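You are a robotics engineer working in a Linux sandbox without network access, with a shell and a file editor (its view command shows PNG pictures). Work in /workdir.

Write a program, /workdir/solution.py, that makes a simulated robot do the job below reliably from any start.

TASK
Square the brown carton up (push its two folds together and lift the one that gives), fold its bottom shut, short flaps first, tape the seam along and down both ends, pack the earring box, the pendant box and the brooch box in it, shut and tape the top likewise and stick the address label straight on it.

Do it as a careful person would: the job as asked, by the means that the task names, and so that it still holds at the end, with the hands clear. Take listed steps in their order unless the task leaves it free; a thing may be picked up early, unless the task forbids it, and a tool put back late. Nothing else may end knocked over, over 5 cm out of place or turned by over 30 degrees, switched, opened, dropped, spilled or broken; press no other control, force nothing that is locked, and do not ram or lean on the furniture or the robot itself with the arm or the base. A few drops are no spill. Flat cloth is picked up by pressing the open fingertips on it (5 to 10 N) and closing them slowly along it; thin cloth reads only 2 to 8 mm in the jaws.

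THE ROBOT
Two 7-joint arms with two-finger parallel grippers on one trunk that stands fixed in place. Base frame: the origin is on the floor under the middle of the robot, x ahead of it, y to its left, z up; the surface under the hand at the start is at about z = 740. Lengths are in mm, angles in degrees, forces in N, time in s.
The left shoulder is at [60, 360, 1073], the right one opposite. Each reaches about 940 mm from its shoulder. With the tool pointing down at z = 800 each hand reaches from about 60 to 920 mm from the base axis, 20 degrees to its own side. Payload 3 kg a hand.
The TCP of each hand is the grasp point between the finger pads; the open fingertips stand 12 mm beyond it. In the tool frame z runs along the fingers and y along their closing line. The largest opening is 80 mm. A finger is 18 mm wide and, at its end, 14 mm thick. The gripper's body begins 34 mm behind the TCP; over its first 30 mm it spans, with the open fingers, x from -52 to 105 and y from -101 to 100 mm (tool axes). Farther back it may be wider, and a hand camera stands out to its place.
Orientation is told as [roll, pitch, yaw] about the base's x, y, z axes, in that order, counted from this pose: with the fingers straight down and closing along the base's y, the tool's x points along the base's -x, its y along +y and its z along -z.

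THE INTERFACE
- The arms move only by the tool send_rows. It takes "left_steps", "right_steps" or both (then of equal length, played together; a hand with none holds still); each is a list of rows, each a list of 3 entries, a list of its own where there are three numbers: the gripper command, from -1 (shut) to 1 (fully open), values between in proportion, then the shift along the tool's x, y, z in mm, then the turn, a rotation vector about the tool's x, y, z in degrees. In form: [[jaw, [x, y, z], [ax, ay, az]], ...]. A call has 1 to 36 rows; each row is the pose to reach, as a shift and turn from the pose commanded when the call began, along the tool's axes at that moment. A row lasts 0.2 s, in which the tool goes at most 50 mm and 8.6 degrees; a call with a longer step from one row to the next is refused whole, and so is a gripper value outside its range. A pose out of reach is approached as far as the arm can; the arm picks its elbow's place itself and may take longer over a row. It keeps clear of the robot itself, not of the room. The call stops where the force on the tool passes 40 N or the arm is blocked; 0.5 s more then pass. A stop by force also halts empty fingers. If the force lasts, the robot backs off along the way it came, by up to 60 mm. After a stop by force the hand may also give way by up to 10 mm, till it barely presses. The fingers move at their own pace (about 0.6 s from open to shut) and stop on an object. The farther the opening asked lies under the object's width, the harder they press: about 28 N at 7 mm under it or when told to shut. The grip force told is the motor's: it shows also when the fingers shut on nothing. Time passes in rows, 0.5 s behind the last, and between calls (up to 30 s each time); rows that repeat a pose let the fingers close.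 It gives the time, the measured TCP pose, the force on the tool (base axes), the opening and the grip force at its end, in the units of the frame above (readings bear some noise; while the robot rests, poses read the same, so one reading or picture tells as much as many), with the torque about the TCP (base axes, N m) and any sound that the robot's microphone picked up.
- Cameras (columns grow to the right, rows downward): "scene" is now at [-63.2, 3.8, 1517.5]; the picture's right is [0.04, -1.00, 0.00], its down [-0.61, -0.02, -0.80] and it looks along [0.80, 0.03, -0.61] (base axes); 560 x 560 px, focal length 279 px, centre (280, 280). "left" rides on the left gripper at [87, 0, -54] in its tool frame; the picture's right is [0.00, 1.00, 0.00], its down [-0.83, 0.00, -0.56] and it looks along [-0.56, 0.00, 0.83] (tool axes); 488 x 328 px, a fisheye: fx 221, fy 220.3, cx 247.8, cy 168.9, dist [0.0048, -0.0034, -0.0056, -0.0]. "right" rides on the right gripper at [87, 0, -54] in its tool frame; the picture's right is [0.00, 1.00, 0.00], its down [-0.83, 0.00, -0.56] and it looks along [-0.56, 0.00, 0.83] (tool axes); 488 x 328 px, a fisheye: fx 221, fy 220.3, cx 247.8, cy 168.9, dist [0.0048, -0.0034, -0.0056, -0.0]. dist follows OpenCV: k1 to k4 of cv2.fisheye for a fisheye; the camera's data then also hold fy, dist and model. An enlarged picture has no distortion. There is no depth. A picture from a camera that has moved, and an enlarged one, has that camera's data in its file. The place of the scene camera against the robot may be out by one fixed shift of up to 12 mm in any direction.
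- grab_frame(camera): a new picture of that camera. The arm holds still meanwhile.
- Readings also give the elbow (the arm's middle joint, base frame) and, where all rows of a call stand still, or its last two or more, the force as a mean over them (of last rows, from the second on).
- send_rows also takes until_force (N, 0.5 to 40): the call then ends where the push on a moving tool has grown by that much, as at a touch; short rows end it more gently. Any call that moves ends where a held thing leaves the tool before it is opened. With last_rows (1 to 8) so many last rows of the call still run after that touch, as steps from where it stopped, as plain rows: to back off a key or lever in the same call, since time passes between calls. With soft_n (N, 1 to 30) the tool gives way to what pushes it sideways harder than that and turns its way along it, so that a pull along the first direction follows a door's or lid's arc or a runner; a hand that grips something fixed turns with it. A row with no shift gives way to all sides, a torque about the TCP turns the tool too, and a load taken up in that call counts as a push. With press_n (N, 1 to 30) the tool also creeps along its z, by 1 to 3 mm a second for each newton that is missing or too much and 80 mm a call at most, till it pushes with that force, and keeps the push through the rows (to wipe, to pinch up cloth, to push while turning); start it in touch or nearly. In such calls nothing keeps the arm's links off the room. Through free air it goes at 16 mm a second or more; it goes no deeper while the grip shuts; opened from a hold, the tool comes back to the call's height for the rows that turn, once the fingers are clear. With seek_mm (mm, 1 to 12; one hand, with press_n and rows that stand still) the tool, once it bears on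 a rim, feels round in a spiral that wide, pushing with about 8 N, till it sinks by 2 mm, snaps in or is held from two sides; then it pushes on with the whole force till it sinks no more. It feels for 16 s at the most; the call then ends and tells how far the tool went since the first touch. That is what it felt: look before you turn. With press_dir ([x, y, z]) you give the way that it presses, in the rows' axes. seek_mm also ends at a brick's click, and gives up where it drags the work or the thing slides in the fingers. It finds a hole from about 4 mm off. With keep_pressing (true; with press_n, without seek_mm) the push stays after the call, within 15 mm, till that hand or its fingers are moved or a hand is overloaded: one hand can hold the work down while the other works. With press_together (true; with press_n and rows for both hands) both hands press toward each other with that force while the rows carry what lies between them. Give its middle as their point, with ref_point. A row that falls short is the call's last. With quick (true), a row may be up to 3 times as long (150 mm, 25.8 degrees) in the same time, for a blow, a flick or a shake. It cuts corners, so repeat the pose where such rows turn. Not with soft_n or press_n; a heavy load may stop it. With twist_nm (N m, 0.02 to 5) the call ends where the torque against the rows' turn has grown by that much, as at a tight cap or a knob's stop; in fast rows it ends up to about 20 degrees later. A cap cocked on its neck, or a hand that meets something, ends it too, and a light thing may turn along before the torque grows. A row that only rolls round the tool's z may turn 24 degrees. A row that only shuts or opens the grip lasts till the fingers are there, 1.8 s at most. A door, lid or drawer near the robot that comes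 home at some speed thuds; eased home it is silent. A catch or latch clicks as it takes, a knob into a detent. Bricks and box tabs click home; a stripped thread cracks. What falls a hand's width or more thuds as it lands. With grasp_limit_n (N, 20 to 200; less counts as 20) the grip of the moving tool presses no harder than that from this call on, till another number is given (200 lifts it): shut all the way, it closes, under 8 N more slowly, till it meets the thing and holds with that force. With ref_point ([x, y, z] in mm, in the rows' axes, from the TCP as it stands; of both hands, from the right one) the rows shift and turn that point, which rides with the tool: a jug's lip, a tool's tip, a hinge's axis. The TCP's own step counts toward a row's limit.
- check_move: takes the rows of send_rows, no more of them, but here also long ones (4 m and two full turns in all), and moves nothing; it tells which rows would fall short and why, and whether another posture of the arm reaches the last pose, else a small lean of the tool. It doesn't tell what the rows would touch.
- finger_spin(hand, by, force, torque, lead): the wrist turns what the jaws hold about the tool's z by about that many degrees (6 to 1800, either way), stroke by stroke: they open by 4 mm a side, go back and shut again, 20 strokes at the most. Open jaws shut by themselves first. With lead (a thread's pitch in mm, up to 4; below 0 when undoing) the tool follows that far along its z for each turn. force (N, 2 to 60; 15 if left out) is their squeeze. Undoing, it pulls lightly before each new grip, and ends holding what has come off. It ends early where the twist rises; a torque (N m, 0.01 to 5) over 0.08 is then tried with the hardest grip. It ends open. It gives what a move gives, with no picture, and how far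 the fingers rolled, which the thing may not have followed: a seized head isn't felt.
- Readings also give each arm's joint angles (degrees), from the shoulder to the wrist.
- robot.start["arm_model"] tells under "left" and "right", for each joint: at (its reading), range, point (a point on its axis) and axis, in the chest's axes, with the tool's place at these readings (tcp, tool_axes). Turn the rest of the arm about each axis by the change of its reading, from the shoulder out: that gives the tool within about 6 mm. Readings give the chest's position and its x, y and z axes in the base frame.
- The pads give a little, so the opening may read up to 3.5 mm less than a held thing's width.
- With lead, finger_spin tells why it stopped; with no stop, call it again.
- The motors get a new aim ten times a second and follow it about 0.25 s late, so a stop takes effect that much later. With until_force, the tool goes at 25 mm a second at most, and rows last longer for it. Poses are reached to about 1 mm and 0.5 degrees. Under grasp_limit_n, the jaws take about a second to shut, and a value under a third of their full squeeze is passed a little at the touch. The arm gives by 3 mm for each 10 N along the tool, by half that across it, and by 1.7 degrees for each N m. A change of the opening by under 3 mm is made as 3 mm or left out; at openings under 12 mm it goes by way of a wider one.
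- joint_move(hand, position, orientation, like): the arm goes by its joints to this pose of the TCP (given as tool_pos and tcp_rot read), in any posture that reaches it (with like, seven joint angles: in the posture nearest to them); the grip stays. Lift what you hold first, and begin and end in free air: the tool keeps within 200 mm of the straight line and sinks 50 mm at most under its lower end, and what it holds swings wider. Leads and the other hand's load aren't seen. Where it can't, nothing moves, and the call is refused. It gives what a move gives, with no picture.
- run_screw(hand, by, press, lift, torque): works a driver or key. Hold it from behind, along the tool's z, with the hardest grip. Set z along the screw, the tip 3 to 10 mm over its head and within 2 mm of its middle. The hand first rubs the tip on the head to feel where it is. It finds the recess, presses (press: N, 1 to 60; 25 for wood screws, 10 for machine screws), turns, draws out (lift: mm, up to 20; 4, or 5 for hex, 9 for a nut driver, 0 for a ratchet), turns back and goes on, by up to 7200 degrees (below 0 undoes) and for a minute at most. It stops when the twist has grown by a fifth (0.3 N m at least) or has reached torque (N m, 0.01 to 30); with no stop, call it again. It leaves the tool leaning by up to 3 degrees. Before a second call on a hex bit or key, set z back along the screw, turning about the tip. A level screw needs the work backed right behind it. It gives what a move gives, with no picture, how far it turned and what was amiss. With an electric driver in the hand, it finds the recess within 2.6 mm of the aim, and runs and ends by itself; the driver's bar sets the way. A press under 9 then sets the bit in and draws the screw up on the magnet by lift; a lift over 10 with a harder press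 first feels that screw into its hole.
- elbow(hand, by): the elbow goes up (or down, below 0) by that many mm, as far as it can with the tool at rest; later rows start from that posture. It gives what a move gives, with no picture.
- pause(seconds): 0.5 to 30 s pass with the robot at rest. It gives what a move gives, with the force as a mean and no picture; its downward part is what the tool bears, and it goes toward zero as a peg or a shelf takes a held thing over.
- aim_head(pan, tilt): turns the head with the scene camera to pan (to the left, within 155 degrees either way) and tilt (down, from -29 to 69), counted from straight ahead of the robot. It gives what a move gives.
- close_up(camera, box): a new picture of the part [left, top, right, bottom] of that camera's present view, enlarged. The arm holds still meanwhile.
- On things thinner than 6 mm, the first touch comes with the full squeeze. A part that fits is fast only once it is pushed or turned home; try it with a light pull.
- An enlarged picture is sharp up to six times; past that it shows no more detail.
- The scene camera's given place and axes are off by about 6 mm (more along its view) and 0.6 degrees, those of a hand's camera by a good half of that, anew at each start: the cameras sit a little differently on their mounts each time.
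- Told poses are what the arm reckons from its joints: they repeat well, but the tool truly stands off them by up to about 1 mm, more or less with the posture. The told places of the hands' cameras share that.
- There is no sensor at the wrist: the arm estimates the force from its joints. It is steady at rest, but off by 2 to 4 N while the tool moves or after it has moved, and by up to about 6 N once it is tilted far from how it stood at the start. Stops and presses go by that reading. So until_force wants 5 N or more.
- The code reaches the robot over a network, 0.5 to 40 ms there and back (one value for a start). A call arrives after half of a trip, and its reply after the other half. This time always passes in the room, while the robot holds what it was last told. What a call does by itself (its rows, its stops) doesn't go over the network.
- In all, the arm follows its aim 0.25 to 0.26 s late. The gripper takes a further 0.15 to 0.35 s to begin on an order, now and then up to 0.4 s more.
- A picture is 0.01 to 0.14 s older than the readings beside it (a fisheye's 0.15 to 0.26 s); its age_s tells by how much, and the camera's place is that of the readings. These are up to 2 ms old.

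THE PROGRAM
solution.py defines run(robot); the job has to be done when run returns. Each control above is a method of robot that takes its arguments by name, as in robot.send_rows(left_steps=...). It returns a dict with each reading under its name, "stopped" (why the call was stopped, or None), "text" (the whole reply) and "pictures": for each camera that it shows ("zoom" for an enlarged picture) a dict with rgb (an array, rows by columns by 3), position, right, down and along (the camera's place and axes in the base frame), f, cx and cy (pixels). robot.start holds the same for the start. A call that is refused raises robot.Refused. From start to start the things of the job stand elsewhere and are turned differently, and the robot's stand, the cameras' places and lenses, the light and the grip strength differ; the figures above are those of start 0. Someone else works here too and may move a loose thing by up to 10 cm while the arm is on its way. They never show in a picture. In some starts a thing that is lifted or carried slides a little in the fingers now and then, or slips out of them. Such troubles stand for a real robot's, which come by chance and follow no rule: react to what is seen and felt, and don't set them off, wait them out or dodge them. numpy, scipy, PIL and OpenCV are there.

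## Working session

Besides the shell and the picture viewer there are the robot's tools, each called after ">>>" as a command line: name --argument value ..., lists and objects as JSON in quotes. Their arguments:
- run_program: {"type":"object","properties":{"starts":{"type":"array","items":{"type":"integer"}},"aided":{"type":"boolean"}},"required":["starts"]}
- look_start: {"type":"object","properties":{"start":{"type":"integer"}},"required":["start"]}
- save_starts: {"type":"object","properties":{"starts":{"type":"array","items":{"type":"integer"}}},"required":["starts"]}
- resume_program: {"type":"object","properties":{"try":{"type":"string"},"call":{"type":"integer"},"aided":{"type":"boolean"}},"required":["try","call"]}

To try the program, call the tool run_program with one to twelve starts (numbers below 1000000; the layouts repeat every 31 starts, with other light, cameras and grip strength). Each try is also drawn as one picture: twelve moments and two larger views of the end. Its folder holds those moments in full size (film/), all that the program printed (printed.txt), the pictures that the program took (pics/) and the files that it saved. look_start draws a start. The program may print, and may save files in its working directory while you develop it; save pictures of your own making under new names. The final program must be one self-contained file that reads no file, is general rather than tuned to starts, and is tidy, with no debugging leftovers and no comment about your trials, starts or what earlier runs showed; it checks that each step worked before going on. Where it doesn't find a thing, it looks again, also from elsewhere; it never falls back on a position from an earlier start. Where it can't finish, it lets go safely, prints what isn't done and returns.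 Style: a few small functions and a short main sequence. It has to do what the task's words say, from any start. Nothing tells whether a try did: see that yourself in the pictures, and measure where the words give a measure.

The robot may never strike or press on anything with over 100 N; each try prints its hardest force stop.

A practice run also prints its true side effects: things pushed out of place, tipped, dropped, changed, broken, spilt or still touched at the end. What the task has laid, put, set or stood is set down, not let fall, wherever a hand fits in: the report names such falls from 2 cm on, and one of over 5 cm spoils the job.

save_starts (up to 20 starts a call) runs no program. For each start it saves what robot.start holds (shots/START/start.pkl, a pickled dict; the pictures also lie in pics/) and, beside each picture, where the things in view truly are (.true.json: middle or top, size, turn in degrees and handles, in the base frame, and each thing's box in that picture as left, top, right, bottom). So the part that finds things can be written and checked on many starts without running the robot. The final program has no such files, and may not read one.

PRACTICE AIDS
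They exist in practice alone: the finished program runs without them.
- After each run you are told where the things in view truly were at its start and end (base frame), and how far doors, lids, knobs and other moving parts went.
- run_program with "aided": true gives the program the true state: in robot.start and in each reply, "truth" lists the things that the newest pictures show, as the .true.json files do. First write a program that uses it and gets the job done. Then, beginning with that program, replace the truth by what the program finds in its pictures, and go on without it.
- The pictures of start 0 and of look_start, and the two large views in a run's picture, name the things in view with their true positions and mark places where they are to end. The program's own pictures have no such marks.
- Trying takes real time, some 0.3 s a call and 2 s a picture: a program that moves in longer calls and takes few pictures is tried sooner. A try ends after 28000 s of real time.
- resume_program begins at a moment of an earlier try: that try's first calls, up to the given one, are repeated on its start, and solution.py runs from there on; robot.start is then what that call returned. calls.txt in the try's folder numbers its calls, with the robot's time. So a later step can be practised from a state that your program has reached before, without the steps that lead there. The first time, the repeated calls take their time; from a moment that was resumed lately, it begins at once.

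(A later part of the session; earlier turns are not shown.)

>>> run_program --starts '[63,71,80,85,45,59,60,43,46,36,47,37]' --aided true

```text
start 63: the program ran to its end; ended at 723 s after 306 calls; force stops 0; side effects: none; picture: runs/060_start63/film.png
truly, at the start (base frame, mm): brown carton middle [710.0, -149.0, 742.0], turned -64.0 degrees; earring box middle [796.0, 85.0, 755.0], turned 18.0 degrees; brown carton inside top [670.0, -168.0, 818.0], turned -64.0 degrees; pendant box middle [756.0, 248.0, 754.0], turned 52.0 degrees; brooch box middle [674.0, 118.0, 756.0], turned 171.0 degrees; address label middle [908.0, 179.0, 815.0], turned -92.0 degrees; brown carton left bottom flap middle [618.0, -155.0, 748.0], turned to 0.0 degrees (shut 90.0, open 0.0); brown carton front bottom flap middle [630.0, -188.0, 742.0], turned to 0.0 degrees (shut 90.0, open 0.0); brown carton left wall middle [694.0, -117.0, 748.0], turned to 2.0 degrees (shut 90.0, open 0.0); brown carton back bottom flap middle [696.0, -322.0, 751.0], turned to 0.0 degrees (shut 90.0, open 0.0); brown carton left top flap middle [770.0, -79.0, 748.0], turned to 0.0 degrees (shut 90.0, open 0.0); brown carton back wall middle [776.0, -283.0, 751.0], turned to 178.0 degrees (shut 90.0, open 0.0); brown carton front top flap middle [789.0, -109.0, 742.0], turned to 0.0 degrees (shut 90.0, open 0.0); label feeder middle [934.0, 178.0, 777.0], turned -92.0 degrees
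truly, at the end (base frame, mm): brown carton middle [659.0, -28.0, 866.0], turned 170.0 degrees; earring box middle [635.0, 309.0, 755.0], turned 0.0 degrees; brown carton inside top [646.0, -104.0, 911.0], turned 170.0 degrees; pendant box middle [716.0, 308.0, 754.0], turned -90.0 degrees; brooch box middle [807.0, 308.0, 756.0], turned 1.0 degrees; address label middle [908.0, 179.0, 815.0], turned -92.0 degrees; brown carton back wall middle [626.0, -178.0, 866.0], turned to 92.6 degrees (shut 90.0, open 0.0); brown carton back bottom flap middle [631.0, -148.0, 940.0], turned to 53.2 degrees (shut 90.0, open 0.0); red tape gun middle [772.0, -483.0, 769.0], turned 9.0 degrees; brown carton right bottom flap middle [569.0, -92.0, 914.0], turned to 88.8 degrees (shut 90.0, open 0.0); brown carton back top flap middle [626.0, -178.0, 778.0], turned to 0.3 degrees (shut 90.0, open 0.0)
truly, parts that move: brown carton left bottom flap turns from 90 (shut) to 0 (open) degrees: 0 at the start, 0 to 167.9 on the way, 89.2 at the end; brown carton front bottom flap turns from 90 (shut) to 0 (open) degrees: 0 at the start, 0 to 90.3 on the way, 54.2 at the end; brown carton left wall turns from 90 (shut) to 0 (open) degrees: 2 at the start, 2 to 135 on the way, 87.4 at the end; brown carton back bottom flap turns from 90 (shut) to 0 (open) degrees: 0 at the start, 0 to 90.3 on the way, 53.2 at the end; brown carton left top flap turns from 90 (shut) to 0 (open) degrees: 0 at the start, 0 to 0 on the way, 0 at the end; brown carton back wall turns from 90 (shut) to 0 (open) degrees: 178 at the start, 45 to 178 on the way, 92.6 at the end; brown carton front top flap turns from 90 (shut) to 0 (open) degrees: 0 at the start, 0 to 1.5 on the way, 1 at the end; brown carton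 right bottom flap turns from 90 (shut) to 0 (open) degrees: -0 at the start, -0 to 162.8 on the way, 88.8 at the end
Stopped because no tape comes off the roll. Not done: tape the bottom, pack the boxes, fold the top shut, tape the top, stick the label on

start 71: the program ran to its end; ended at 1209 s after 506 calls; force stops 0; side effects: none; picture: runs/060_start71/film.png
truly, at the start (base frame, mm): earring box middle [632.0, 47.0, 755.0], turned -144.0 degrees; brown carton inside top [699.0, -141.0, 818.0], turned -114.0 degrees; pendant box middle [631.0, 229.0, 754.0], turned -140.0 degrees; brooch box middle [729.0, 51.0, 756.0], turned -166.0 degrees; address label middle [747.0, 199.0, 815.0], turned -79.0 degrees; brown carton back bottom flap middle [597.0, -260.0, 751.0], turned to 0.0 degrees (shut 90.0, open 0.0); brown carton right bottom flap middle [586.0, -293.0, 744.0], turned to -0.0 degrees (shut 90.0, open 0.0); brown carton back wall middle [678.0, -296.0, 751.0], turned to 178.0 degrees (shut 90.0, open 0.0); label feeder middle [772.0, 203.0, 777.0], turned -79.0 degrees; brown carton front bottom flap middle [658.0, -123.0, 742.0], turned to 0.0 degrees (shut 90.0, open 0.0); brown carton left bottom flap middle [676.0, -93.0, 748.0], turned to 0.0 degrees (shut 90.0, open 0.0); brown carton back top flap middle [759.0, -333.0, 751.0], turned to 0.0 degrees (shut 90.0, open 0.0); brown carton left wall middle [754.0, -128.0, 748.0], turned to 2.0 degrees (shut 90.0, open 0.0)
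truly, at the end (base frame, mm): brown carton middle [633.0, -252.0, 792.0], turned 174.0 degrees; brooch box middle [641.0, -167.0, 817.0], turned 174.0 degrees; address label middle [638.0, -141.0, 845.0], turned -96.0 degrees; brown carton front top flap middle [637.0, -214.0, 843.0], turned to 90.3 degrees (shut 90.0, open 0.0); brown carton right top flap middle [565.0, -166.0, 839.0], turned to 90.0 degrees (shut 90.0, open 0.0); brown carton right wall middle [527.0, -164.0, 792.0], turned to 87.5 degrees (shut 90.0, open 0.0); brown carton left top flap middle [711.0, -185.0, 839.0], turned to 90.1 degrees (shut 90.0, open 0.0); brown carton back top flap middle [639.0, -137.0, 843.0], turned to 90.3 degrees (shut 90.0, open 0.0); red tape gun middle [807.0, -550.0, 769.0], turned -5.0 degrees
truly, parts that move: brown carton back bottom flap turns from 90 (shut) to 0 (open) degrees: 0 at the start, 0 to 90.3 on the way, 90 at the end; brown carton right bottom flap turns from 90 (shut) to 0 (open) degrees: -0 at the start, -0 to 164.6 on the way, 89.8 at the end; brown carton back wall turns from 90 (shut) to 0 (open) degrees: 178 at the start, 45 to 178 on the way, 92.5 at the end; brown carton front bottom flap turns from 90 (shut) to 0 (open) degrees: 0 at the start, -0.3 to 90.4 on the way, 90 at the end; brown carton left bottom flap turns from 90 (shut) to 0 (open) degrees: 0 at the start, 0 to 166.6 on the way, 89.7 at the end; brown carton back top flap turns from 90 (shut) to 0 (open) degrees: 0 at the start, -94.8 to 90.3 on the way, 90.3 at the end; brown carton left wall turns from 90 (shut) to 0 (open) degrees: 2 at the start, 2 to 135 on the way, 87.5 at the end; brown carton front top flap turns from 90 (shut) to 0 (open) degrees: 0 at the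 start, -97.7 to 90.3 on the way, 90.3 at the end
The carton is packed, taped and labelled.

start 80: the program ran to its end; ended at 1027 s after 394 calls; force stops 0; side effects: none; picture: runs/060_start80/film.png
truly, at the start (base frame, mm): brown carton middle [730.0, -295.0, 742.0], turned -95.0 degrees; earring box middle [663.0, -113.0, 755.0], turned -16.0 degrees; brown carton inside top [686.0, -292.0, 818.0], turned -95.0 degrees; pendant box middle [736.0, 106.0, 754.0], turned 92.0 degrees; brooch box middle [608.0, 17.0, 756.0], turned 22.0 degrees; address label middle [856.0, 11.0, 815.0], turned -83.0 degrees; brown carton back bottom flap middle [629.0, -437.0, 751.0], turned to 0.0 degrees (shut 90.0, open 0.0); label feeder middle [881.0, 15.0, 777.0], turned -83.0 degrees; brown carton back wall middle [717.0, -445.0, 751.0], turned to 178.0 degrees (shut 90.0, open 0.0); brown carton front bottom flap middle [642.0, -288.0, 742.0], turned to 0.0 degrees (shut 90.0, open 0.0); brown carton left bottom flap middle [649.0, -253.0, 748.0], turned to 0.0 degrees (shut 90.0, open 0.0); brown carton left wall middle [733.0, -260.0, 748.0], turned to 2.0 degrees (shut 90.0, open 0.0); brown carton back top flap middle [806.0, -452.0, 751.0], turned to 0.0 degrees (shut 90.0, open 0.0); brown carton front top flap middle [819.0, -303.0, 742.0], turned to 0.0 degrees (shut 90.0, open 0.0)
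truly, at the end (base frame, mm): brown carton middle [635.0, -247.0, 792.0], turned 175.0 degrees; brown carton inside top [642.0, -171.0, 748.0], turned 175.0 degrees; brooch box middle [642.0, -158.0, 817.0], turned 85.0 degrees; address label middle [638.0, -135.0, 845.0], turned -94.0 degrees; brown carton front top flap middle [638.0, -209.0, 843.0], turned to 90.2 degrees (shut 90.0, open 0.0); brown carton right top flap middle [567.0, -164.0, 839.0], turned to 89.9 degrees (shut 90.0, open 0.0); brown carton right wall middle [529.0, -161.0, 792.0], turned to 89.0 degrees (shut 90.0, open 0.0); red tape gun middle [755.0, -673.0, 769.0], turned 2.0 degrees; brown carton front bottom flap middle [638.0, -209.0, 742.0], turned to 90.0 degrees (shut 90.0, open 0.0); brown carton left top flap middle [714.0, -178.0, 839.0], turned to 89.9 degrees (shut 90.0, open 0.0); brown carton back top flap middle [642.0, -132.0, 843.0], turned to 90.2 degrees (shut 90.0, open 0.0)
truly, parts that move: brown carton back bottom flap turns from 90 (shut) to 0 (open) degrees: 0 at the start, 0 to 90.3 on the way, 90 at the end; brown carton back wall turns from 90 (shut) to 0 (open) degrees: 178 at the start, 45 to 178 on the way, 91 at the end; brown carton front bottom flap turns from 90 (shut) to 0 (open) degrees: 0 at the start, 0 to 90.3 on the way, 90 at the end; brown carton left bottom flap turns from 90 (shut) to 0 (open) degrees: 0 at the start, 0 to 164.7 on the way, 89.7 at the end; brown carton left wall turns from 90 (shut) to 0 (open) degrees: 2 at the start, 2 to 135 on the way, 89 at the end; brown carton back top flap turns from 90 (shut) to 0 (open) degrees: 0 at the start, -97.5 to 90.3 on the way, 90.2 at the end; brown carton front top flap turns from 90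 (shut) to 0 (open) degrees: 0 at the start, -95 to 90.3 on the way, 90.2 at the end; brown carton right bottom flap turns from 90 (shut) to 0 (open) degrees: -0 at the start, -0 to 167.9 on the way, 89.7 at the end
The carton is packed, taped and labelled.

start 85: the program ran to its end; ended at 1002 s after 2486 calls; force stops 0; side effects: none; picture: runs/060_start85/film.png
truly, at the start (base frame, mm): brown carton middle [705.0, -203.0, 742.0], turned -77.0 degrees; earring box middle [758.0, -5.0, 755.0], turned 154.0 degrees; brown carton inside top [661.0, -213.0, 818.0], turned -77.0 degrees; pendant box middle [696.0, 188.0, 754.0], turned -93.0 degrees; brooch box middle [877.0, -12.0, 756.0], turned 0.0 degrees; address label middle [838.0, 142.0, 815.0], turned -83.0 degrees; brown carton back bottom flap middle [652.0, -369.0, 751.0], turned to 0.0 degrees (shut 90.0, open 0.0); label feeder middle [864.0, 145.0, 777.0], turned -83.0 degrees; brown carton front bottom flap middle [618.0, -223.0, 742.0], turned to 0.0 degrees (shut 90.0, open 0.0); brown carton back wall middle [739.0, -349.0, 751.0], turned to 178.0 degrees (shut 90.0, open 0.0); brown carton left bottom flap middle [614.0, -188.0, 748.0], turned to 0.0 degrees (shut 90.0, open 0.0); brown carton left wall middle [697.0, -169.0, 748.0], turned to 2.0 degrees (shut 90.0, open 0.0); brown carton back top flap middle [825.0, -329.0, 751.0], turned to 0.0 degrees (shut 90.0, open 0.0); brown carton front top flap middle [791.0, -183.0, 742.0], turned to 0.0 degrees (shut 90.0, open 0.0); brown carton left top flap middle [780.0, -150.0, 748.0], turned to 0.0 degrees (shut 90.0, open 0.0)
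truly, at the end (base frame, mm): brown carton middle [697.0, -70.0, 792.0], turned -14.0 degrees; earring box middle [633.0, 263.0, 755.0], turned 0.0 degrees; brown carton inside top [678.0, -145.0, 748.0], turned -14.0 degrees; pendant box middle [714.0, 262.0, 754.0], turned -90.0 degrees; brooch box middle [814.0, 262.0, 756.0], turned -90.0 degrees; address label middle [827.0, 194.0, 813.0], turned -102.0 degrees; brown carton back top flap middle [662.0, -219.0, 883.0], turned to 0.3 degrees (shut 90.0, open 0.0); brown carton back wall middle [662.0, -220.0, 794.0], turned to 91.5 degrees (shut 90.0, open 0.0); brown carton left top flap middle [572.0, -116.0, 878.0], turned to 0.3 degrees (shut 90.0, open 0.0)
truly, parts that move: brown carton back bottom flap turns from 90 (shut) to 0 (open) degrees: 0 at the start, 0 to 90.3 on the way, 89.5 at the end; brown carton front bottom flap turns from 90 (shut) to 0 (open) degrees: 0 at the start, 0 to 90.3 on the way, 90 at the end; brown carton back wall turns from 90 (shut) to 0 (open) degrees: 178 at the start, 45 to 178 on the way, 91.5 at the end; brown carton left bottom flap turns from 90 (shut) to 0 (open) degrees: 0 at the start, 0 to 168.4 on the way, 89.7 at the end; brown carton left wall turns from 90 (shut) to 0 (open) degrees: 2 at the start, 2 to 135 on the way, 88.5 at the end; brown carton back top flap turns from 90 (shut) to 0 (open) degrees: 0 at the start, -0.2 to 2.6 on the way, 0.3 at the end; brown carton front top flap turns from 90 (shut) to 0 (open) degrees: 0 at the start, -1.4 to 2.6 on the way, 1.1 at the end; brown carton left top flap turns from 90 (shut) to 0 (open) degrees: 0 at the start, 0 to 0.3 on the way, 0.3 at the end
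Stopped because a move was stopped: stopped in row 6 (left hand): the arm was blocked (hand on something outside); the commanded pose is now the measured one. Not done: pack the boxes, fold the top shut, tape the top, stick the label on

start 45: the program ran to its end; ended at 1066 s after 441 calls; force stops 0; side effects: none; picture: runs/060_start45/film.png
truly, at the start (base frame, mm): brown carton middle [683.0, -167.0, 742.0], turned -65.0 degrees; earring box middle [678.0, 63.0, 755.0], turned 5.0 degrees; brown carton inside top [642.0, -186.0, 818.0], turned -65.0 degrees; pendant box middle [831.0, 13.0, 754.0], turned -101.0 degrees; brooch box middle [623.0, 157.0, 756.0], turned -129.0 degrees; address label middle [827.0, 145.0, 815.0], turned -107.0 degrees; brown carton back bottom flap middle [667.0, -341.0, 751.0], turned to 0.0 degrees (shut 90.0, open 0.0); brown carton front bottom flap middle [602.0, -205.0, 742.0], turned to 0.0 degrees (shut 90.0, open 0.0); brown carton left bottom flap middle [591.0, -172.0, 748.0], turned to 0.0 degrees (shut 90.0, open 0.0); brown carton back wall middle [747.0, -303.0, 751.0], turned to 178.0 degrees (shut 90.0, open 0.0); brown carton left wall middle [668.0, -136.0, 748.0], turned to 2.0 degrees (shut 90.0, open 0.0); label feeder middle [851.0, 138.0, 777.0], turned -107.0 degrees; brown carton back top flap middle [827.0, -265.0, 751.0], turned to 0.0 degrees (shut 90.0, open 0.0); brown carton front top flap middle [763.0, -129.0, 742.0], turned to 0.0 degrees (shut 90.0, open 0.0); brown carton left top flap middle [744.0, -99.0, 748.0], turned to 0.0 degrees (shut 90.0, open 0.0)
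truly, at the end (base frame, mm): brown carton middle [635.0, -258.0, 792.0], turned 176.0 degrees; brooch box middle [640.0, -170.0, 817.0], turned -93.0 degrees; address label middle [641.0, -147.0, 846.0], turned -93.0 degrees
truly, parts that move: brown carton back bottom flap turns from 90 (shut) to 0 (open) degrees: 0 at the start, 0 to 90.3 on the way, 90 at the end; brown carton front bottom flap turns from 90 (shut) to 0 (open) degrees: 0 at the start, 0 to 90.3 on the way, 90 at the end; brown carton left bottom flap turns from 90 (shut) to 0 (open) degrees: 0 at the start, 0 to 167.9 on the way, 89.7 at the end; brown carton back wall turns from 90 (shut) to 0 (open) degrees: 178 at the start, 45 to 178 on the way, 91.9 at the end; brown carton left wall turns from 90 (shut) to 0 (open) degrees: 2 at the start, 2 to 135 on the way, 88.1 at the end; brown carton back top flap turns from 90 (shut) to 0 (open) degrees: 0 at the start, -95.4 to 90.3 on the way, 90.2 at the end; brown carton front top flap turns from 90 (shut) to 0 (open) degrees: 0 at the start, -96.9 to 90.3 on the way, 90.3 at the end; brown carton left top flap turns from 90 (shut) to 0 (open) degrees: 0 at the start, 0 to 167.4 on the way, 90 at the end
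Stopped because the controller broke the call off; the robot may have moved. Not done: stick the label on

start 59: the program ran to its end; ended at 1025 s after 409 calls; force stops 0; side effects: none; picture: runs/060_start59/film.png
truly, at the start (base frame, mm): brown carton middle [679.0, -154.0, 742.0], turned -84.0 degrees; earring box middle [618.0, 64.0, 755.0], turned -135.0 degrees; brown carton inside top [635.0, -159.0, 818.0], turned -84.0 degrees; pendant box middle [713.0, 58.0, 754.0], turned -2.0 degrees; brooch box middle [658.0, 216.0, 756.0], turned -20.0 degrees; address label middle [828.0, 102.0, 815.0], turned -75.0 degrees; brown carton back bottom flap middle [607.0, -312.0, 751.0], turned to 0.0 degrees (shut 90.0, open 0.0); brown carton back wall middle [695.0, -303.0, 751.0], turned to 178.0 degrees (shut 90.0, open 0.0); brown carton front bottom flap middle [591.0, -163.0, 742.0], turned to 0.0 degrees (shut 90.0, open 0.0); brown carton left bottom flap middle [591.0, -128.0, 748.0], turned to 0.0 degrees (shut 90.0, open 0.0); brown carton back top flap middle [783.0, -293.0, 751.0], turned to 0.0 degrees (shut 90.0, open 0.0); brown carton left wall middle [675.0, -119.0, 748.0], turned to 2.0 degrees (shut 90.0, open 0.0); brown carton front top flap middle [767.0, -144.0, 742.0], turned to 0.0 degrees (shut 90.0, open 0.0); brown carton left top flap middle [760.0, -110.0, 748.0], turned to 0.0 degrees (shut 90.0, open 0.0); carton leaflet middle [967.0, -210.0, 873.0], turned -92.0 degrees; label feeder middle [853.0, 109.0, 777.0], turned -75.0 degrees
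truly, at the end (base frame, mm): brown carton middle [634.0, -248.0, 792.0], turned 176.0 degrees; brooch box middle [640.0, -162.0, 817.0], turned -94.0 degrees; address label middle [640.0, -138.0, 845.0], turned -93.0 degrees; brown carton front top flap middle [637.0, -210.0, 843.0], turned to 90.3 degrees (shut 90.0, open 0.0); brown carton right top flap middle [564.0, -165.0, 839.0], turned to 90.0 degrees (shut 90.0, open 0.0); brown carton right wall middle [526.0, -163.0, 792.0], turned to 88.4 degrees (shut 90.0, open 0.0); brown carton left top flap middle [711.0, -178.0, 839.0], turned to 90.0 degrees (shut 90.0, open 0.0); brown carton back top flap middle [638.0, -132.0, 843.0], turned to 90.3 degrees (shut 90.0, open 0.0)
truly, parts that move: brown carton back bottom flap turns from 90 (shut) to 0 (open) degrees: 0 at the start, 0 to 90.3 on the way, 90 at the end; brown carton back wall turns from 90 (shut) to 0 (open) degrees: 178 at the start, 45 to 178 on the way, 91.6 at the end; brown carton front bottom flap turns from 90 (shut) to 0 (open) degrees: 0 at the start, 0 to 90.3 on the way, 90 at the end; brown carton left bottom flap turns from 90 (shut) to 0 (open) degrees: 0 at the start, 0 to 165 on the way, 89.7 at the end; brown carton back top flap turns from 90 (shut) to 0 (open) degrees: 0 at the start, -98.6 to 90.4 on the way, 90.3 at the end; brown carton left wall turns from 90 (shut) to 0 (open) degrees: 2 at the start, 2 to 135 on the way, 88.4 at the end; brown carton front top flap turns from 90 (shut) to 0 (open) degrees: 0 at the start, -95.4 to 90.4 on the way, 90.3 at the end; brown carton left top flap turns from 90 (shut) to 0 (open) degrees: 0 at the start, 0 to 163.4 on the way, 90 at the end
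The carton is packed, taped and labelled.

start 60: the program ran to its end; ended at 1144 s after 1947 calls; force stops 3, the hardest at 40 N; side effects: none; picture: runs/060_start60/film.png
truly, at the start (base frame, mm): brown carton middle [650.0, -111.0, 742.0], turned -82.0 degrees; earring box middle [672.0, 292.0, 755.0], turned -49.0 degrees; brown carton inside top [606.0, -117.0, 818.0], turned -82.0 degrees; pendant box middle [829.0, 68.0, 754.0], turned 56.0 degrees; brooch box middle [632.0, 69.0, 756.0], turned 122.0 degrees; address label middle [857.0, 222.0, 815.0], turned -80.0 degrees; brown carton front bottom flap middle [563.0, -124.0, 742.0], turned to 0.0 degrees (shut 90.0, open 0.0); brown carton left bottom flap middle [561.0, -88.0, 748.0], turned to 0.0 degrees (shut 90.0, open 0.0); brown carton back bottom flap middle [584.0, -272.0, 751.0], turned to 0.0 degrees (shut 90.0, open 0.0); brown carton left wall middle [645.0, -76.0, 748.0], turned to 2.0 degrees (shut 90.0, open 0.0); brown carton back wall middle [672.0, -259.0, 751.0], turned to 178.0 degrees (shut 90.0, open 0.0); brown carton left top flap middle [729.0, -64.0, 748.0], turned to 0.0 degrees (shut 90.0, open 0.0); brown carton front top flap middle [738.0, -98.0, 742.0], turned to 0.0 degrees (shut 90.0, open 0.0); brown carton back top flap middle [760.0, -246.0, 751.0], turned to 0.0 degrees (shut 90.0, open 0.0)
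truly, at the end (base frame, mm): brown carton middle [638.0, -209.0, 792.0], turned 175.0 degrees; brooch box middle [644.0, -122.0, 817.0], turned 84.0 degrees; address label middle [640.0, -97.0, 845.0], turned -94.0 degrees; red tape gun middle [741.0, -484.0, 769.0], turned 19.0 degrees; brown carton front top flap middle [641.0, -171.0, 843.0], turned to 90.3 degrees (shut 90.0, open 0.0); brown carton right top flap middle [570.0, -125.0, 839.0], turned to 90.0 degrees (shut 90.0, open 0.0)
truly, parts that move: brown carton front bottom flap turns from 90 (shut) to 0 (open) degrees: 0 at the start, -0.6 to 90.3 on the way, 90 at the end; brown carton left bottom flap turns from 90 (shut) to 0 (open) degrees: 0 at the start, 0 to 163.9 on the way, 89.7 at the end; brown carton back bottom flap turns from 90 (shut) to 0 (open) degrees: 0 at the start, 0 to 90.4 on the way, 90 at the end; brown carton left wall turns from 90 (shut) to 0 (open) degrees: 2 at the start, 2 to 135 on the way, 88.6 at the end; brown carton back wall turns from 90 (shut) to 0 (open) degrees: 178 at the start, 45 to 178 on the way, 91.4 at the end; brown carton left top flap turns from 90 (shut) to 0 (open) degrees: 0 at the start, 0 to 162.2 on the way, 90 at the end; brown carton front top flap turns from 90 (shut) to 0 (open) degrees: 0 at the start, -95.7 to 90.4 on the way, 90.3 at the end; brown carton back top flap turns from 90 (shut) to 0 (open) degrees: 0 at the start, -98.2 to 90.4 on the way, 90.3 at the end
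The carton is packed, taped and labelled.

start 43: the program ran to its end; ended at 1176 s after 461 calls; force stops 0; side effects: none; picture: runs/060_start43/film.png
truly, at the start (base frame, mm): brown carton middle [714.0, -146.0, 742.0], turned -79.0 degrees; earring box middle [784.0, 292.0, 755.0], turned -101.0 degrees; brown carton inside top [670.0, -155.0, 818.0], turned -79.0 degrees; pendant box middle [772.0, 144.0, 754.0], turned 150.0 degrees; brooch box middle [685.0, 35.0, 756.0], turned -64.0 degrees; address label middle [882.0, 154.0, 815.0], turned -108.0 degrees; brown carton front bottom flap middle [627.0, -163.0, 742.0], turned to 0.0 degrees (shut 90.0, open 0.0); brown carton left bottom flap middle [624.0, -128.0, 748.0], turned to 0.0 degrees (shut 90.0, open 0.0); brown carton back bottom flap middle [656.0, -310.0, 751.0], turned to 0.0 degrees (shut 90.0, open 0.0); brown carton left wall middle [707.0, -112.0, 748.0], turned to 2.0 degrees (shut 90.0, open 0.0); brown carton back wall middle [743.0, -293.0, 751.0], turned to 178.0 degrees (shut 90.0, open 0.0); brown carton left top flap middle [791.0, -95.0, 748.0], turned to 0.0 degrees (shut 90.0, open 0.0); brown carton front top flap middle [801.0, -129.0, 742.0], turned to 0.0 degrees (shut 90.0, open 0.0); brown carton back top flap middle [830.0, -276.0, 751.0], turned to 0.0 degrees (shut 90.0, open 0.0); label feeder middle [907.0, 145.0, 777.0], turned -108.0 degrees
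truly, at the end (base frame, mm): brown carton middle [678.0, -206.0, 792.0], turned 167.0 degrees; brooch box middle [697.0, -121.0, 817.0], turned -104.0 degrees; address label middle [695.0, -97.0, 845.0], turned -103.0 degrees; brown carton front top flap middle [686.0, -169.0, 843.0], turned to 90.2 degrees (shut 90.0, open 0.0)
truly, parts that move: brown carton front bottom flap turns from 90 (shut) to 0 (open) degrees: 0 at the start, -1.3 to 90.3 on the way, 90 at the end; brown carton left bottom flap turns from 90 (shut) to 0 (open) degrees: 0 at the start, 0 to 162.6 on the way, 89.7 at the end; brown carton back bottom flap turns from 90 (shut) to 0 (open) degrees: 0 at the start, 0 to 90.3 on the way, 90 at the end; brown carton left wall turns from 90 (shut) to 0 (open) degrees: 2 at the start, 2 to 135 on the way, 87.9 at the end; brown carton back wall turns from 90 (shut) to 0 (open) degrees: 178 at the start, 45 to 178 on the way, 92.1 at the end; brown carton left top flap turns from 90 (shut) to 0 (open) degrees: 0 at the start, 0 to 163.6 on the way, 89.9 at the end; brown carton front top flap turns from 90 (shut) to 0 (open) degrees: 0 at the start, -94.1 to 90.3 on the way, 90.2 at the end; brown carton back top flap turns from 90 (shut) to 0 (open) degrees: 0 at the start, -97 to 90.3 on the way, 90.2 at the end
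The carton is packed, taped and labelled.

start 46: the program ran to its end; ended at 1196 s after 478 calls; force stops 0; side effects: none; picture: runs/060_start46/film.png
truly, at the start (base frame, mm): brown carton middle [673.0, -141.0, 742.0], turned -82.0 degrees; earring box middle [674.0, 140.0, 755.0], turned -143.0 degrees; brown carton inside top [629.0, -148.0, 818.0], turned -82.0 degrees; pendant box middle [776.0, 242.0, 754.0], turned 165.0 degrees; brooch box middle [786.0, 50.0, 756.0], turned -171.0 degrees; address label middle [895.0, 163.0, 815.0], turned -112.0 degrees; brown carton back bottom flap middle [606.0, -302.0, 751.0], turned to 0.0 degrees (shut 90.0, open 0.0); brown carton front bottom flap middle [585.0, -154.0, 742.0], turned to 0.0 degrees (shut 90.0, open 0.0); brown carton back wall middle [694.0, -290.0, 751.0], turned to 178.0 degrees (shut 90.0, open 0.0); brown carton left bottom flap middle [584.0, -118.0, 748.0], turned to 0.0 degrees (shut 90.0, open 0.0); brown carton left wall middle [668.0, -107.0, 748.0], turned to 2.0 degrees (shut 90.0, open 0.0); brown carton back top flap middle [782.0, -278.0, 751.0], turned to 0.0 degrees (shut 90.0, open 0.0); brown carton front top flap middle [761.0, -129.0, 742.0], turned to 0.0 degrees (shut 90.0, open 0.0); brown carton left top flap middle [753.0, -95.0, 748.0], turned to 0.0 degrees (shut 90.0, open 0.0)
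truly, at the end (base frame, mm): brown carton middle [648.0, -204.0, 792.0], turned 162.0 degrees; brooch box middle [673.0, -122.0, 817.0], turned -108.0 degrees; address label middle [672.0, -97.0, 846.0], turned -108.0 degrees; brown carton front top flap middle [659.0, -168.0, 843.0], turned to 90.2 degrees (shut 90.0, open 0.0)
truly, parts that move: brown carton back bottom flap turns from 90 (shut) to 0 (open) degrees: 0 at the start, 0 to 90.3 on the way, 90 at the end; brown carton front bottom flap turns from 90 (shut) to 0 (open) degrees: 0 at the start, 0 to 90.3 on the way, 90 at the end; brown carton back wall turns from 90 (shut) to 0 (open) degrees: 178 at the start, 45 to 178 on the way, 91.6 at the end; brown carton left bottom flap turns from 90 (shut) to 0 (open) degrees: 0 at the start, 0 to 166.3 on the way, 89.7 at the end; brown carton left wall turns from 90 (shut) to 0 (open) degrees: 2 at the start, 2 to 135 on the way, 88.4 at the end; brown carton back top flap turns from 90 (shut) to 0 (open) degrees: 0 at the start, -96.9 to 90.3 on the way, 90.2 at the end; brown carton front top flap turns from 90 (shut) to 0 (open) degrees: 0 at the start, -95.5 to 90.3 on the way, 90.2 at the end; brown carton left top flap turns from 90 (shut) to 0 (open) degrees: 0 at the start, 0 to 165.4 on the way, 89.9 at the end
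The carton is packed, taped and labelled.

start 36: the program ran to its end; ended at 1003 s after 389 calls; force stops 0; side effects: none; picture: runs/060_start36/film.png
truly, at the start (base frame, mm): brown carton middle [715.0, -270.0, 742.0], turned -90.0 degrees; earring box middle [597.0, -24.0, 755.0], turned 143.0 degrees; brown carton inside top [670.0, -270.0, 818.0], turned -90.0 degrees; pendant box middle [698.0, 119.0, 754.0], turned -50.0 degrees; brooch box middle [749.0, -40.0, 756.0], turned 151.0 degrees; address label middle [840.0, -15.0, 815.0], turned -90.0 degrees; brown carton front bottom flap middle [626.0, -270.0, 742.0], turned to 0.0 degrees (shut 90.0, open 0.0); brown carton left bottom flap middle [630.0, -235.0, 748.0], turned to 0.0 degrees (shut 90.0, open 0.0); brown carton back bottom flap middle [626.0, -420.0, 751.0], turned to 0.0 degrees (shut 90.0, open 0.0); brown carton left wall middle [715.0, -235.0, 748.0], turned to 2.0 degrees (shut 90.0, open 0.0); brown carton back wall middle [715.0, -420.0, 751.0], turned to 178.0 degrees (shut 90.0, open 0.0); brown carton left top flap middle [800.0, -235.0, 748.0], turned to 0.0 degrees (shut 90.0, open 0.0); brown carton front top flap middle [804.0, -270.0, 742.0], turned to 0.0 degrees (shut 90.0, open 0.0); brown carton back top flap middle [804.0, -420.0, 751.0], turned to 0.0 degrees (shut 90.0, open 0.0)
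truly, at the end (base frame, mm): brown carton middle [640.0, -246.0, 792.0], turned 175.0 degrees; brown carton inside top [646.0, -169.0, 748.0], turned 175.0 degrees; brooch box middle [646.0, -157.0, 817.0], turned 86.0 degrees; address label middle [648.0, -135.0, 845.0], turned -95.0 degrees; brown carton front top flap middle [643.0, -208.0, 843.0], turned to 90.3 degrees (shut 90.0, open 0.0); brown carton right top flap middle [570.0, -162.0, 839.0], turned to 89.9 degrees (shut 90.0, open 0.0); brown carton right wall middle [532.0, -160.0, 792.0], turned to 88.0 degrees (shut 90.0, open 0.0); red tape gun middle [751.0, -671.0, 769.0], turned 10.0 degrees; brown carton front bottom flap middle [643.0, -208.0, 742.0], turned to 90.0 degrees (shut 90.0, open 0.0); brown carton left top flap middle [717.0, -176.0, 839.0], turned to 89.9 degrees (shut 90.0, open 0.0); brown carton back top flap middle [644.0, -130.0, 843.0], turned to 90.2 degrees (shut 90.0, open 0.0)
truly, parts that move: brown carton front bottom flap turns from 90 (shut) to 0 (open) degrees: 0 at the start, 0 to 90.3 on the way, 90 at the end; brown carton left bottom flap turns from 90 (shut) to 0 (open) degrees: 0 at the start, 0 to 167.3 on the way, 89.7 at the end; brown carton back bottom flap turns from 90 (shut) to 0 (open) degrees: 0 at the start, 0 to 90.3 on the way, 90 at the end; brown carton left wall turns from 90 (shut) to 0 (open) degrees: 2 at the start, 2 to 135 on the way, 88 at the end; brown carton back wall turns from 90 (shut) to 0 (open) degrees: 178 at the start, 45 to 178 on the way, 92 at the end; brown carton left top flap turns from 90 (shut) to 0 (open) degrees: 0 at the start, 0 to 164.7 on the way, 89.9 at the end; brown carton front top flap turns from 90 (shut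) to 0 (open) degrees: 0 at the start, -96.4 to 90.3 on the way, 90.3 at the end; brown carton back top flap turns from 90 (shut) to 0 (open) degrees: 0 at the start, -96.3 to 90.3 on the way, 90.2 at the end
The carton is packed, taped and labelled.

start 47: the program ran to its end; ended at 964 s after 368 calls; force stops 0; side effects: none; picture: runs/060_start47/film.png
truly, at the start (base frame, mm): brown carton middle [672.0, -306.0, 742.0], turned -87.0 degrees; earring box middle [702.0, 27.0, 755.0], turned -179.0 degrees; brown carton inside top [628.0, -308.0, 818.0], turned -87.0 degrees; pendant box middle [624.0, -46.0, 754.0], turned 7.0 degrees; brooch box middle [757.0, -133.0, 756.0], turned -164.0 degrees; address label middle [858.0, -4.0, 815.0], turned -89.0 degrees; brown carton front bottom flap middle [583.0, -311.0, 742.0], turned to 0.0 degrees (shut 90.0, open 0.0); brown carton back bottom flap middle [592.0, -461.0, 751.0], turned to 0.0 degrees (shut 90.0, open 0.0); brown carton left bottom flap middle [585.0, -276.0, 748.0], turned to 0.0 degrees (shut 90.0, open 0.0); brown carton right bottom flap middle [598.0, -495.0, 744.0], turned to -0.0 degrees (shut 90.0, open 0.0); brown carton back wall middle [681.0, -455.0, 751.0], turned to 178.0 degrees (shut 90.0, open 0.0); brown carton left wall middle [670.0, -271.0, 748.0], turned to 2.0 degrees (shut 90.0, open 0.0); label feeder middle [884.0, -4.0, 777.0], turned -89.0 degrees; brown carton left top flap middle [755.0, -266.0, 748.0], turned to 0.0 degrees (shut 90.0, open 0.0); brown carton front top flap middle [761.0, -301.0, 742.0], turned to 0.0 degrees (shut 90.0, open 0.0); brown carton back top flap middle [770.0, -450.0, 751.0], turned to 0.0 degrees (shut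 90.0, open 0.0)
truly, at the end (base frame, mm): brown carton middle [634.0, -253.0, 792.0], turned 176.0 degrees; earring box middle [640.0, -165.0, 758.0], turned -93.0 degrees; pendant box middle [640.0, -164.0, 787.0], turned -3.0 degrees; brooch box middle [640.0, -165.0, 817.0], turned -93.0 degrees; address label middle [639.0, -144.0, 845.0], turned -93.0 degrees; brown carton front top flap middle [637.0, -215.0, 843.0], turned to 90.3 degrees (shut 90.0, open 0.0); brown carton right top flap middle [564.0, -170.0, 839.0], turned to 89.9 degrees (shut 90.0, open 0.0); brown carton right wall middle [526.0, -168.0, 792.0], turned to 88.0 degrees (shut 90.0, open 0.0); brown carton left top flap middle [711.0, -182.0, 839.0], turned to 89.9 degrees (shut 90.0, open 0.0); brown carton front bottom flap middle [637.0, -215.0, 742.0], turned to 90.0 degrees (shut 90.0, open 0.0); brown carton back top flap middle [637.0, -137.0, 843.0], turned to 90.2 degrees (shut 90.0, open 0.0)
truly, parts that move: brown carton front bottom flap turns from 90 (shut) to 0 (open) degrees: 0 at the start, 0 to 90.3 on the way, 90 at the end; brown carton back bottom flap turns from 90 (shut) to 0 (open) degrees: 0 at the start, 0 to 90.3 on the way, 90 at the end; brown carton left bottom flap turns from 90 (shut) to 0 (open) degrees: 0 at the start, 0 to 166.8 on the way, 89.7 at the end; brown carton right bottom flap turns from 90 (shut) to 0 (open) degrees: -0 at the start, -0 to 164.9 on the way, 89.8 at the end; brown carton back wall turns from 90 (shut) to 0 (open) degrees: 178 at the start, 45 to 178 on the way, 92 at the end; brown carton left wall turns from 90 (shut) to 0 (open) degrees: 2 at the start, 2 to 135 on the way, 88 at the end; brown carton left top flap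 turns from 90 (shut) to 0 (open) degrees: 0 at the start, 0 to 166.2 on the way, 89.9 at the end; brown carton front top flap turns from 90 (shut) to 0 (open) degrees: 0 at the start, -95.5 to 90.3 on the way, 90.3 at the end
The carton is packed, taped and labelled.

start 37: the program ran to its end; ended at 172 s after 98 calls; force stops 0; side effects: none; picture: runs/060_start37/film.png
truly, at the start (base frame, mm): brown carton middle [730.0, -254.0, 742.0], turned -99.0 degrees; earring box middle [653.0, 165.0, 755.0], turned -102.0 degrees; brown carton inside top [686.0, -247.0, 818.0], turned -99.0 degrees; pendant box middle [860.0, -89.0, 754.0], turned -171.0 degrees; brooch box middle [732.0, 80.0, 756.0], turned -1.0 degrees; address label middle [840.0, 35.0, 815.0], turned -90.0 degrees; brown carton front bottom flap middle [642.0, -240.0, 742.0], turned to 0.0 degrees (shut 90.0, open 0.0); brown carton left bottom flap middle [652.0, -206.0, 748.0], turned to 0.0 degrees (shut 90.0, open 0.0); brown carton back bottom flap middle [618.0, -388.0, 751.0], turned to 0.0 degrees (shut 90.0, open 0.0); label feeder middle [866.0, 35.0, 777.0], turned -90.0 degrees; brown carton left wall middle [735.0, -219.0, 748.0], turned to 2.0 degrees (shut 90.0, open 0.0); brown carton back wall middle [706.0, -402.0, 751.0], turned to 178.0 degrees (shut 90.0, open 0.0); brown carton left top flap middle [819.0, -233.0, 748.0], turned to 0.0 degrees (shut 90.0, open 0.0); brown carton front top flap middle [818.0, -268.0, 742.0], turned to 0.0 degrees (shut 90.0, open 0.0); brown carton back top flap middle [794.0, -416.0, 751.0], turned to 0.0 degrees (shut 90.0, open 0.0)
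truly, at the end (base frame, mm): brown carton middle [730.0, -254.0, 742.0], turned -99.0 degrees; earring box middle [653.0, 165.0, 755.0], turned -102.0 degrees; brown carton inside top [686.0, -247.0, 818.0], turned -99.0 degrees; pendant box middle [575.0, 200.0, 754.0], turned -180.0 degrees; brooch box middle [732.0, 80.0, 756.0], turned -1.0 degrees; address label middle [840.0, 35.0, 815.0], turned -90.0 degrees; brown carton right bottom flap middle [616.0, -423.0, 744.0], turned to -0.0 degrees (shut 90.0, open 0.0); brown carton back bottom flap middle [618.0, -388.0, 751.0], turned to 0.0 degrees (shut 90.0, open 0.0); brown carton back wall middle [706.0, -402.0, 751.0], turned to 178.0 degrees (shut 90.0, open 0.0); red tape gun middle [749.0, -621.0, 769.0], turned 10.0 degrees; brown carton front bottom flap middle [642.0, -240.0, 742.0], turned to 0.0 degrees (shut 90.0, open 0.0); brown carton back top flap middle [794.0, -416.0, 751.0], turned to 0.0 degrees (shut 90.0, open 0.0); brown carton left bottom flap middle [652.0, -206.0, 748.0], turned to 0.0 degrees (shut 90.0, open 0.0)
truly, parts that move: brown carton front bottom flap turns from 90 (shut) to 0 (open) degrees: 0 at the start, 0 to 0 on the way, 0 at the end; brown carton left bottom flap turns from 90 (shut) to 0 (open) degrees: 0 at the start, 0 to 0 on the way, 0 at the end; brown carton back bottom flap turns from 90 (shut) to 0 (open) degrees: 0 at the start, 0 to 0 on the way, 0 at the end; brown carton left wall turns from 90 (shut) to 0 (open) degrees: 2 at the start, 2 to 2 on the way, 2 at the end; brown carton back wall turns from 90 (shut) to 0 (open) degrees: 178 at the start, 178 to 178 on the way, 178 at the end; brown carton left top flap turns from 90 (shut) to 0 (open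) degrees: 0 at the start, 0 to 0 on the way, 0 at the end; brown carton front top flap turns from 90 (shut) to 0 (open) degrees: 0 at the start, 0 to 0 on the way, 0 at the end; brown carton back top flap turns from 90 (shut) to 0 (open) degrees: 0 at the start, 0 to 0 on the way, 0 at the end
Stopped because not to be seen: pendant box. Not done: square the carton up, fold the bottom shut, tape the bottom, pack the boxes, fold the top shut, tape the top, stick the label on
```

```bash
cd /workdir; python3 brief.py runs/060_start63 runs/060_start85 runs/060_start45 runs/060_start37 | cut -c1-230 | awk 'NR<200' | uniq | head -120
```

```text
##### runs/060_start63
#0 look_round 16:37:35
 calibrated True 0.84 
 see #25 r red tape gun [760 -486 13] err [-5.9 -2.2 3.1]
 table Table(front=585, left=359) [675. -124. 740.]
#30 bring_near
 plan [3, 1, 3] carr ear l0/25 [635 309 0]; carr pen l0/0 [715 309 0]; carr bro l0/0 [805 309 0];
 plan [0, 1, 3] carr pen l0/0 [715 309 0]; carr bro l0/0 [805 309 0];
 plan [0, 0, 3] carr bro l0/0 [805 309 0];
 plan [0, 0, 0]
#97 open_up
 plan [0, 0, 0]
#107 square_up #127 stand
 plan [0, 0, 0]
#137 shut_short_flaps #145 turn_seam_ahead #153 shut_long_flaps #160 tape
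 see #163 r red tape gun [761 -486 12] err [-5.9 -2.5 3.2]
TROUBLE no tape comes off the roll lF[-2 0 15]w30 rF[5 -2 -3]w22 bro:706,-50,866/165/90 ear:635,309,755/0/0 pen:716,308,754/-90/0 bro:807,308,756/1/0 add:908,179,815/-92/0 red:873,-172,1043/162/90
#182 put_down:2 HEARD snap
 see #192 r red tape gun [762 -485 12] err [-5.8 -2.1 3.4]
TROUBLE no tape comes off the roll lF[-2 2 16]w31 rF[6 0 -3]w22 bro:698,-46,866/166/90 ear:635,309,755/0/0 pen:716,308,754/-90/0 bro:807,308,756/1/0 add:908,179,815/-92/0 red:864,-168,1044/163/90
#211 put_down:2 HEARD snap
 see #220 r red tape gun [762 -484 13] err [-6.5 -1.5 3.5]
TROUBLE no tape comes off the roll lF[-1 0 16]w29 rF[8 -1 -4]w23 bro:688,-42,866/167/90 ear:635,309,755/0/0 pen:716,308,754/-90/0 bro:807,308,756/1/0 add:908,179,815/-92/0 red:855,-161,1042/164/90
 see #248 r red tape gun [764 -484 12] err [-5.9 -1.4 3.2]
TROUBLE no tape comes off the roll lF[-3 1 17]w30 rF[7 -2 -4]w22 bro:678,-38,866/168/90 ear:635,309,755/0/0 pen:716,308,754/-90/0 bro:807,308,756/1/0 add:908,179,815/-92/0 red:847,-155,1042/165/90
 see #277 r red tape gun [766 -485 12] err [-6.2 -1.9 3.1]
TROUBLE no tape comes off the roll lF[0 0 16]w31 rF[6 0 -4]w22 bro:667,-33,867/169/90 ear:635,309,755/0/0 pen:716,308,754/-90/0 bro:807,308,756/1/0 add:908,179,815/-92/0 red:839,-147,1044/166/90
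#296 put_down:2 HEARD snap
TROUBLE no tape comes off the roll lF[1 0 0]w80 rF[0 -1 0]w79 Bb=53 bro:659,-28,866/170/90 ear:635,309,755/0/0 pen:716,308,754/-90/0 bro:807,308,756/1/0 add:908,179,815/-92/0 red:772,-483,769/9/0
end 16:52:06 16:52:06
Stopped because no tape comes off the roll. Not done: tape the bottom, pack the boxes, fold the top shut, tape the top, stick the label on

##### runs/060_start85
#0 look_round 16:37:17
 calibrated True 0.90 
 table Table(front=584, left=312) [674. -136.8 740. ]
#30 bring_near
 plan [6, 2, 5] pull ear r2/10 [696 30 154]; pull bro l1/35 [859 -41 0]; carr ear l0/0 [634 262 0]; carr pen l2/0 [714 262 0];
 plan [3, 2, 5] pull bro l1/35 [859 -41 0]; carr ear l0/0 [634 262 0]; carr pen l2/0 [714 262 0];
 plan [3, 2, 2] carr ear l0/0 [634 262 0]; carr pen l2/0 [714 262 0];
 plan [0, 2, 2] carr pen l2/0 [714 262 0];
 plan [0, 0, 2]
#1905 open_up
 plan [0, 0, 2]
#2215 square_up #2235 stand
 see #2236 brooch box NONE 0.53,0.47,0.64,0.53,0.42,0.65 None
 see #2240 l brooch box [858 -39 181] 0.83,0.49,0.55,0.76,0.76,0.53 err [-1.5 2.9 2.7]
 plan [0, 0, 5]
#2249 shut_short_flaps #2257 turn_seam_ahead #2265 shut_long_flaps #2272 tape
#2313 tape_seam:21 HEARD snap
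 tape 62
 see #2325 s standing [678 -138 -15] 0.59 err [-3. 0.7 -0.8]
#2325 turn_upright
 plan [0, 0, 5] pull bro l1/35 [859 28 0]; pull bro l1/35 [789 28 0]; pull bro l1/35 [728 63 0]; carr bro l2/0 [814 262 270];
 plan [0, 0, 5] pull bro l1/35 [789 28 0]; pull bro l1/35 [728 63 0]; carr bro l2/0 [814 262 270];
 see #2350 s standing [676 -152 -12] 0.57 err [-2.9 -0.1 -1. ]
 plan [0, 0, 6] pull bro l1/35 [728 63 0]; carr bro l2/0 [814 262 270];
 see #2361 s standing [676 -152 -12] 0.59 err [-3. -0.1 -1. ]
 plan [0, 0, 3] carr bro l2/0 [814 262 270];
 see #2376 s standing [676 -152 -12] 0.58 err [-2.9 -0. -1. ]
 plan [0, 0, 0]
#2389 roll_over:9 lF[-2 3 -1]w17 rF[-1 0 2]w16 bro:691,-75,799/-12/93 ear:633,263,755/0/0 pen:714,262,754/-90/0 bro:814,262,756/-90/0 add:839,142,815/-83/0 STOP stopped in row 8 (left hand): the arm was blocked (hand on something 
TROUBLE a move was stopped: stopped in row 8 (left hand): the arm was blocked (hand on something outside); the commanded pose is now the measured one lF[-2 3 -1]w17 rF[-1 0 2]w16 bro:691,-75,799/-12/93 ear:633,263,755/0/0 pen:714,
 plan [0, 0, 0]
#2410 roll_over:9 lF[-2 3 -1]w16 rF[-1 0 2]w16 Lw=88 bro:690,-76,873/169/92 ear:633,263,755/0/0 pen:714,262,754/-90/0 bro:814,262,756/-90/0 add:840,142,815/-84/0 STOP stopped in row 8 (left hand): the arm was blocked (hand on some
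TROUBLE a move was stopped: stopped in row 8 (left hand): the arm was blocked (hand on something outside); the commanded pose is now the measured one lF[-2 3 -1]w16 rF[-1 0 2]w16 Lw=88 bro:690,-76,873/169/92 ear:633,263,755/0/0 pe
 see #2418 s standing [674 -149 -13] 0.59 err [-3. 0.6 -1.3]
 plan [0, 0, 0]
#2431 roll_over:9 lF[-5 1 -1]w16 rF[-1 2 3]w16 bro:696,-75,793/-15/90 ear:633,263,755/0/0 pen:714,262,754/-90/0 bro:814,262,756/-90/0 add:841,143,815/-84/0 STOP stopped in row 8 (left hand): the arm was blocked (hand on something 
TROUBLE a move was stopped: stopped in row 8 (left hand): the arm was blocked (hand on something outside); the commanded pose is now the measured one lF[-5 1 -1]w16 rF[-1 2 3]w16 bro:696,-75,793/-15/90 ear:633,263,755/0/0 pen:714,
 plan [0, 0, 0]
#2452 roll_over:9 lF[-3 4 -1]w16 rF[-1 -3 6]w16 Lw=88 bro:698,-73,869/166/91 ear:633,263,755/0/0 pen:714,262,754/-90/0 bro:814,262,756/-90/0 add:842,143,815/-84/0 STOP stopped in row 8 (left hand): the arm was blocked (hand on som
TROUBLE a move was stopped: stopped in row 8 (left hand): the arm was blocked (hand on something outside); the commanded pose is now the measured one lF[-3 4 -1]w16 rF[-1 -3 6]w16 Lw=88 bro:698,-73,869/166/91 ear:633,263,755/0/0 p
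 see #2460 s standing [677 -146 -14] 0.57 err [-2.8 -0.1 -1. ]
 plan [0, 0, 0]
#2474 roll_over:10 lF[-3 2 -1]w17 rF[-1 -1 3]w16 Lw=88 bro:698,-71,794/-15/91 ear:633,263,755/0/0 pen:714,262,754/-90/0 bro:814,262,756/-90/0 add:834,151,836/-90/47 STOP stopped in row 6 (left hand): the arm was blocked (hand on s
TROUBLE a move was stopped: stopped in row 6 (left hand): the arm was blocked (hand on something outside); the commanded pose is now the measured one lF[-3 2 -1]w17 rF[-1 -1 3]w16 Lw=88 bro:698,-71,794/-15/91 ear:633,263,755/0/0 p
TROUBLE a move was stopped: stopped in row 6 (left hand): the arm was blocked (hand on something outside); the commanded pose is now the measured one lF[0 0 0]w80 rF[0 0 2]w78 bro:697,-70,792/-14/89 ear:633,263,755/0/0 pen:714,262
end 17:12:29 17:12:29
Stopped because a move was stopped: stopped in row 6 (left hand): the arm was blocked (hand on something outside); the commanded pose is now the measured one. Not done: pack the boxes, fold the top shut, tape the top, stick the la

##### runs/060_start45
#0 look_round 16:37:55
 calibrated True 0.84 
 table Table(front=533, left=311) [623. -177.6 740. ]
#30 bring_near
 plan [3, 5, 0] pull pen r1/35 [799 30 169]; pull pen r1/35 [769 48 169]; pull pen r2/10 [751 18 169]; carr ear l0/0 [583 261 0]; pull pen r2/10 [690 53 169]; carr pen l0/0 [663 261 0];
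 plan [3, 5, 0] pull pen r1/35 [769 48 169]; pull pen r2/10 [751 18 169]; carr ear l0/0 [583 261 0]; pull pen r2/10 [690 53 169]; carr pen l0/0 [663 261 0];
 plan [3, 6, 0] pull pen r2/10 [751 18 169]; carr ear l0/0 [583 261 0]; pull pen r2/10 [690 53 169]; carr pen l0/0 [663 261 0];
 plan [3, 6, 0] carr ear l0/0 [583 261 0]; pull pen r2/10 [690 53 169]; carr pen l0/0 [663 261 0];
 plan [0, 6, 0] pull pen r2/10 [690 53 169]; carr pen l0/0 [663 261 0];
 plan [0, 3, 0] carr pen l0/0 [663 261 0];
 plan [0, 0, 0]
#144 open_up
 plan [0, 0, 0]
#154 square_up #175 stand
 plan [0, 0, 0]
#185 shut_short_flaps #193 turn_seam_ahead #201 shut_long_flaps #208 tape
#235 tape_seam:21 HEARD snap
 tape 62
#247 turn_upright
 plan [0, 0, 0]
#264 open_wide #271 earring
 plan [0, 0, 0]
#298 pendant
 plan [0, 0]
#316 brooch
 plan [0]
#325 pack:8 lF[2 -2 2]w43 rF[1 0 0]w79 Bt=-47 Ft=-46 Lw=88 bro:668,-94,792/-92/90 ear:579,-93,759/179/0 pen:578,-93,788/-91/0 bro:619,159,756/-129/0 add:827,145,815/-107/0 STOP stopped in row 6 (left hand): the held thing left the
TROUBLE a move was stopped: stopped in row 6 (left hand): the held thing left the tool; the commanded pose is now the measured one lF[2 -2 2]w43 rF[1 0 0]w79 Bt=-47 Ft=-46 Lw=88 bro:668,-94,792/-92/90 ear:579,-93,759/179/0 pen:578
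 plan [0]
#351 shut_short_flaps #359 turn_seam_ahead #368 shut_long_flaps #375 tape
#401 tape_seam:19 HEARD rip, rip, rip snap, rip
#402 tape_seam:21 HEARD snap
 tape 70
#414 push_gun_back #414 put_label_on
 see #415 address label NONE 0.34 None
TROUBLE the controller broke the call off; the robot may have moved lF[3 1 0]w14 rF[-1 0 -1]w0 Bt=90 Ft=90 Lt=90 Lw=88 Rt=90 bro:635,-258,792/176/90 ear:640,-169,759/87/0 pen:640,-168,787/176/0 bro:640,-170,817/-93/0 add:641,-147,
TROUBLE the controller broke the call off; the robot may have moved lF[3 0 1]w26 rF[0 0 -2]w80 Ft=90 Rt=90 bro:635,-258,792/176/90 ear:640,-169,759/87/0 pen:640,-168,787/176/0 bro:640,-170,817/-93/0 add:641,-147,846/-93/2
#439 park:3 lF[2 0 2]w44 rF[2 1 0]w80 bro:635,-258,792/176/90 ear:640,-169,759/87/0 pen:640,-168,787/176/0 bro:640,-170,817/-93/0 add:641,-147,846/-93/2 STOP right hand out of reach, approached as far as the arm can: row 6 (row 6:
```

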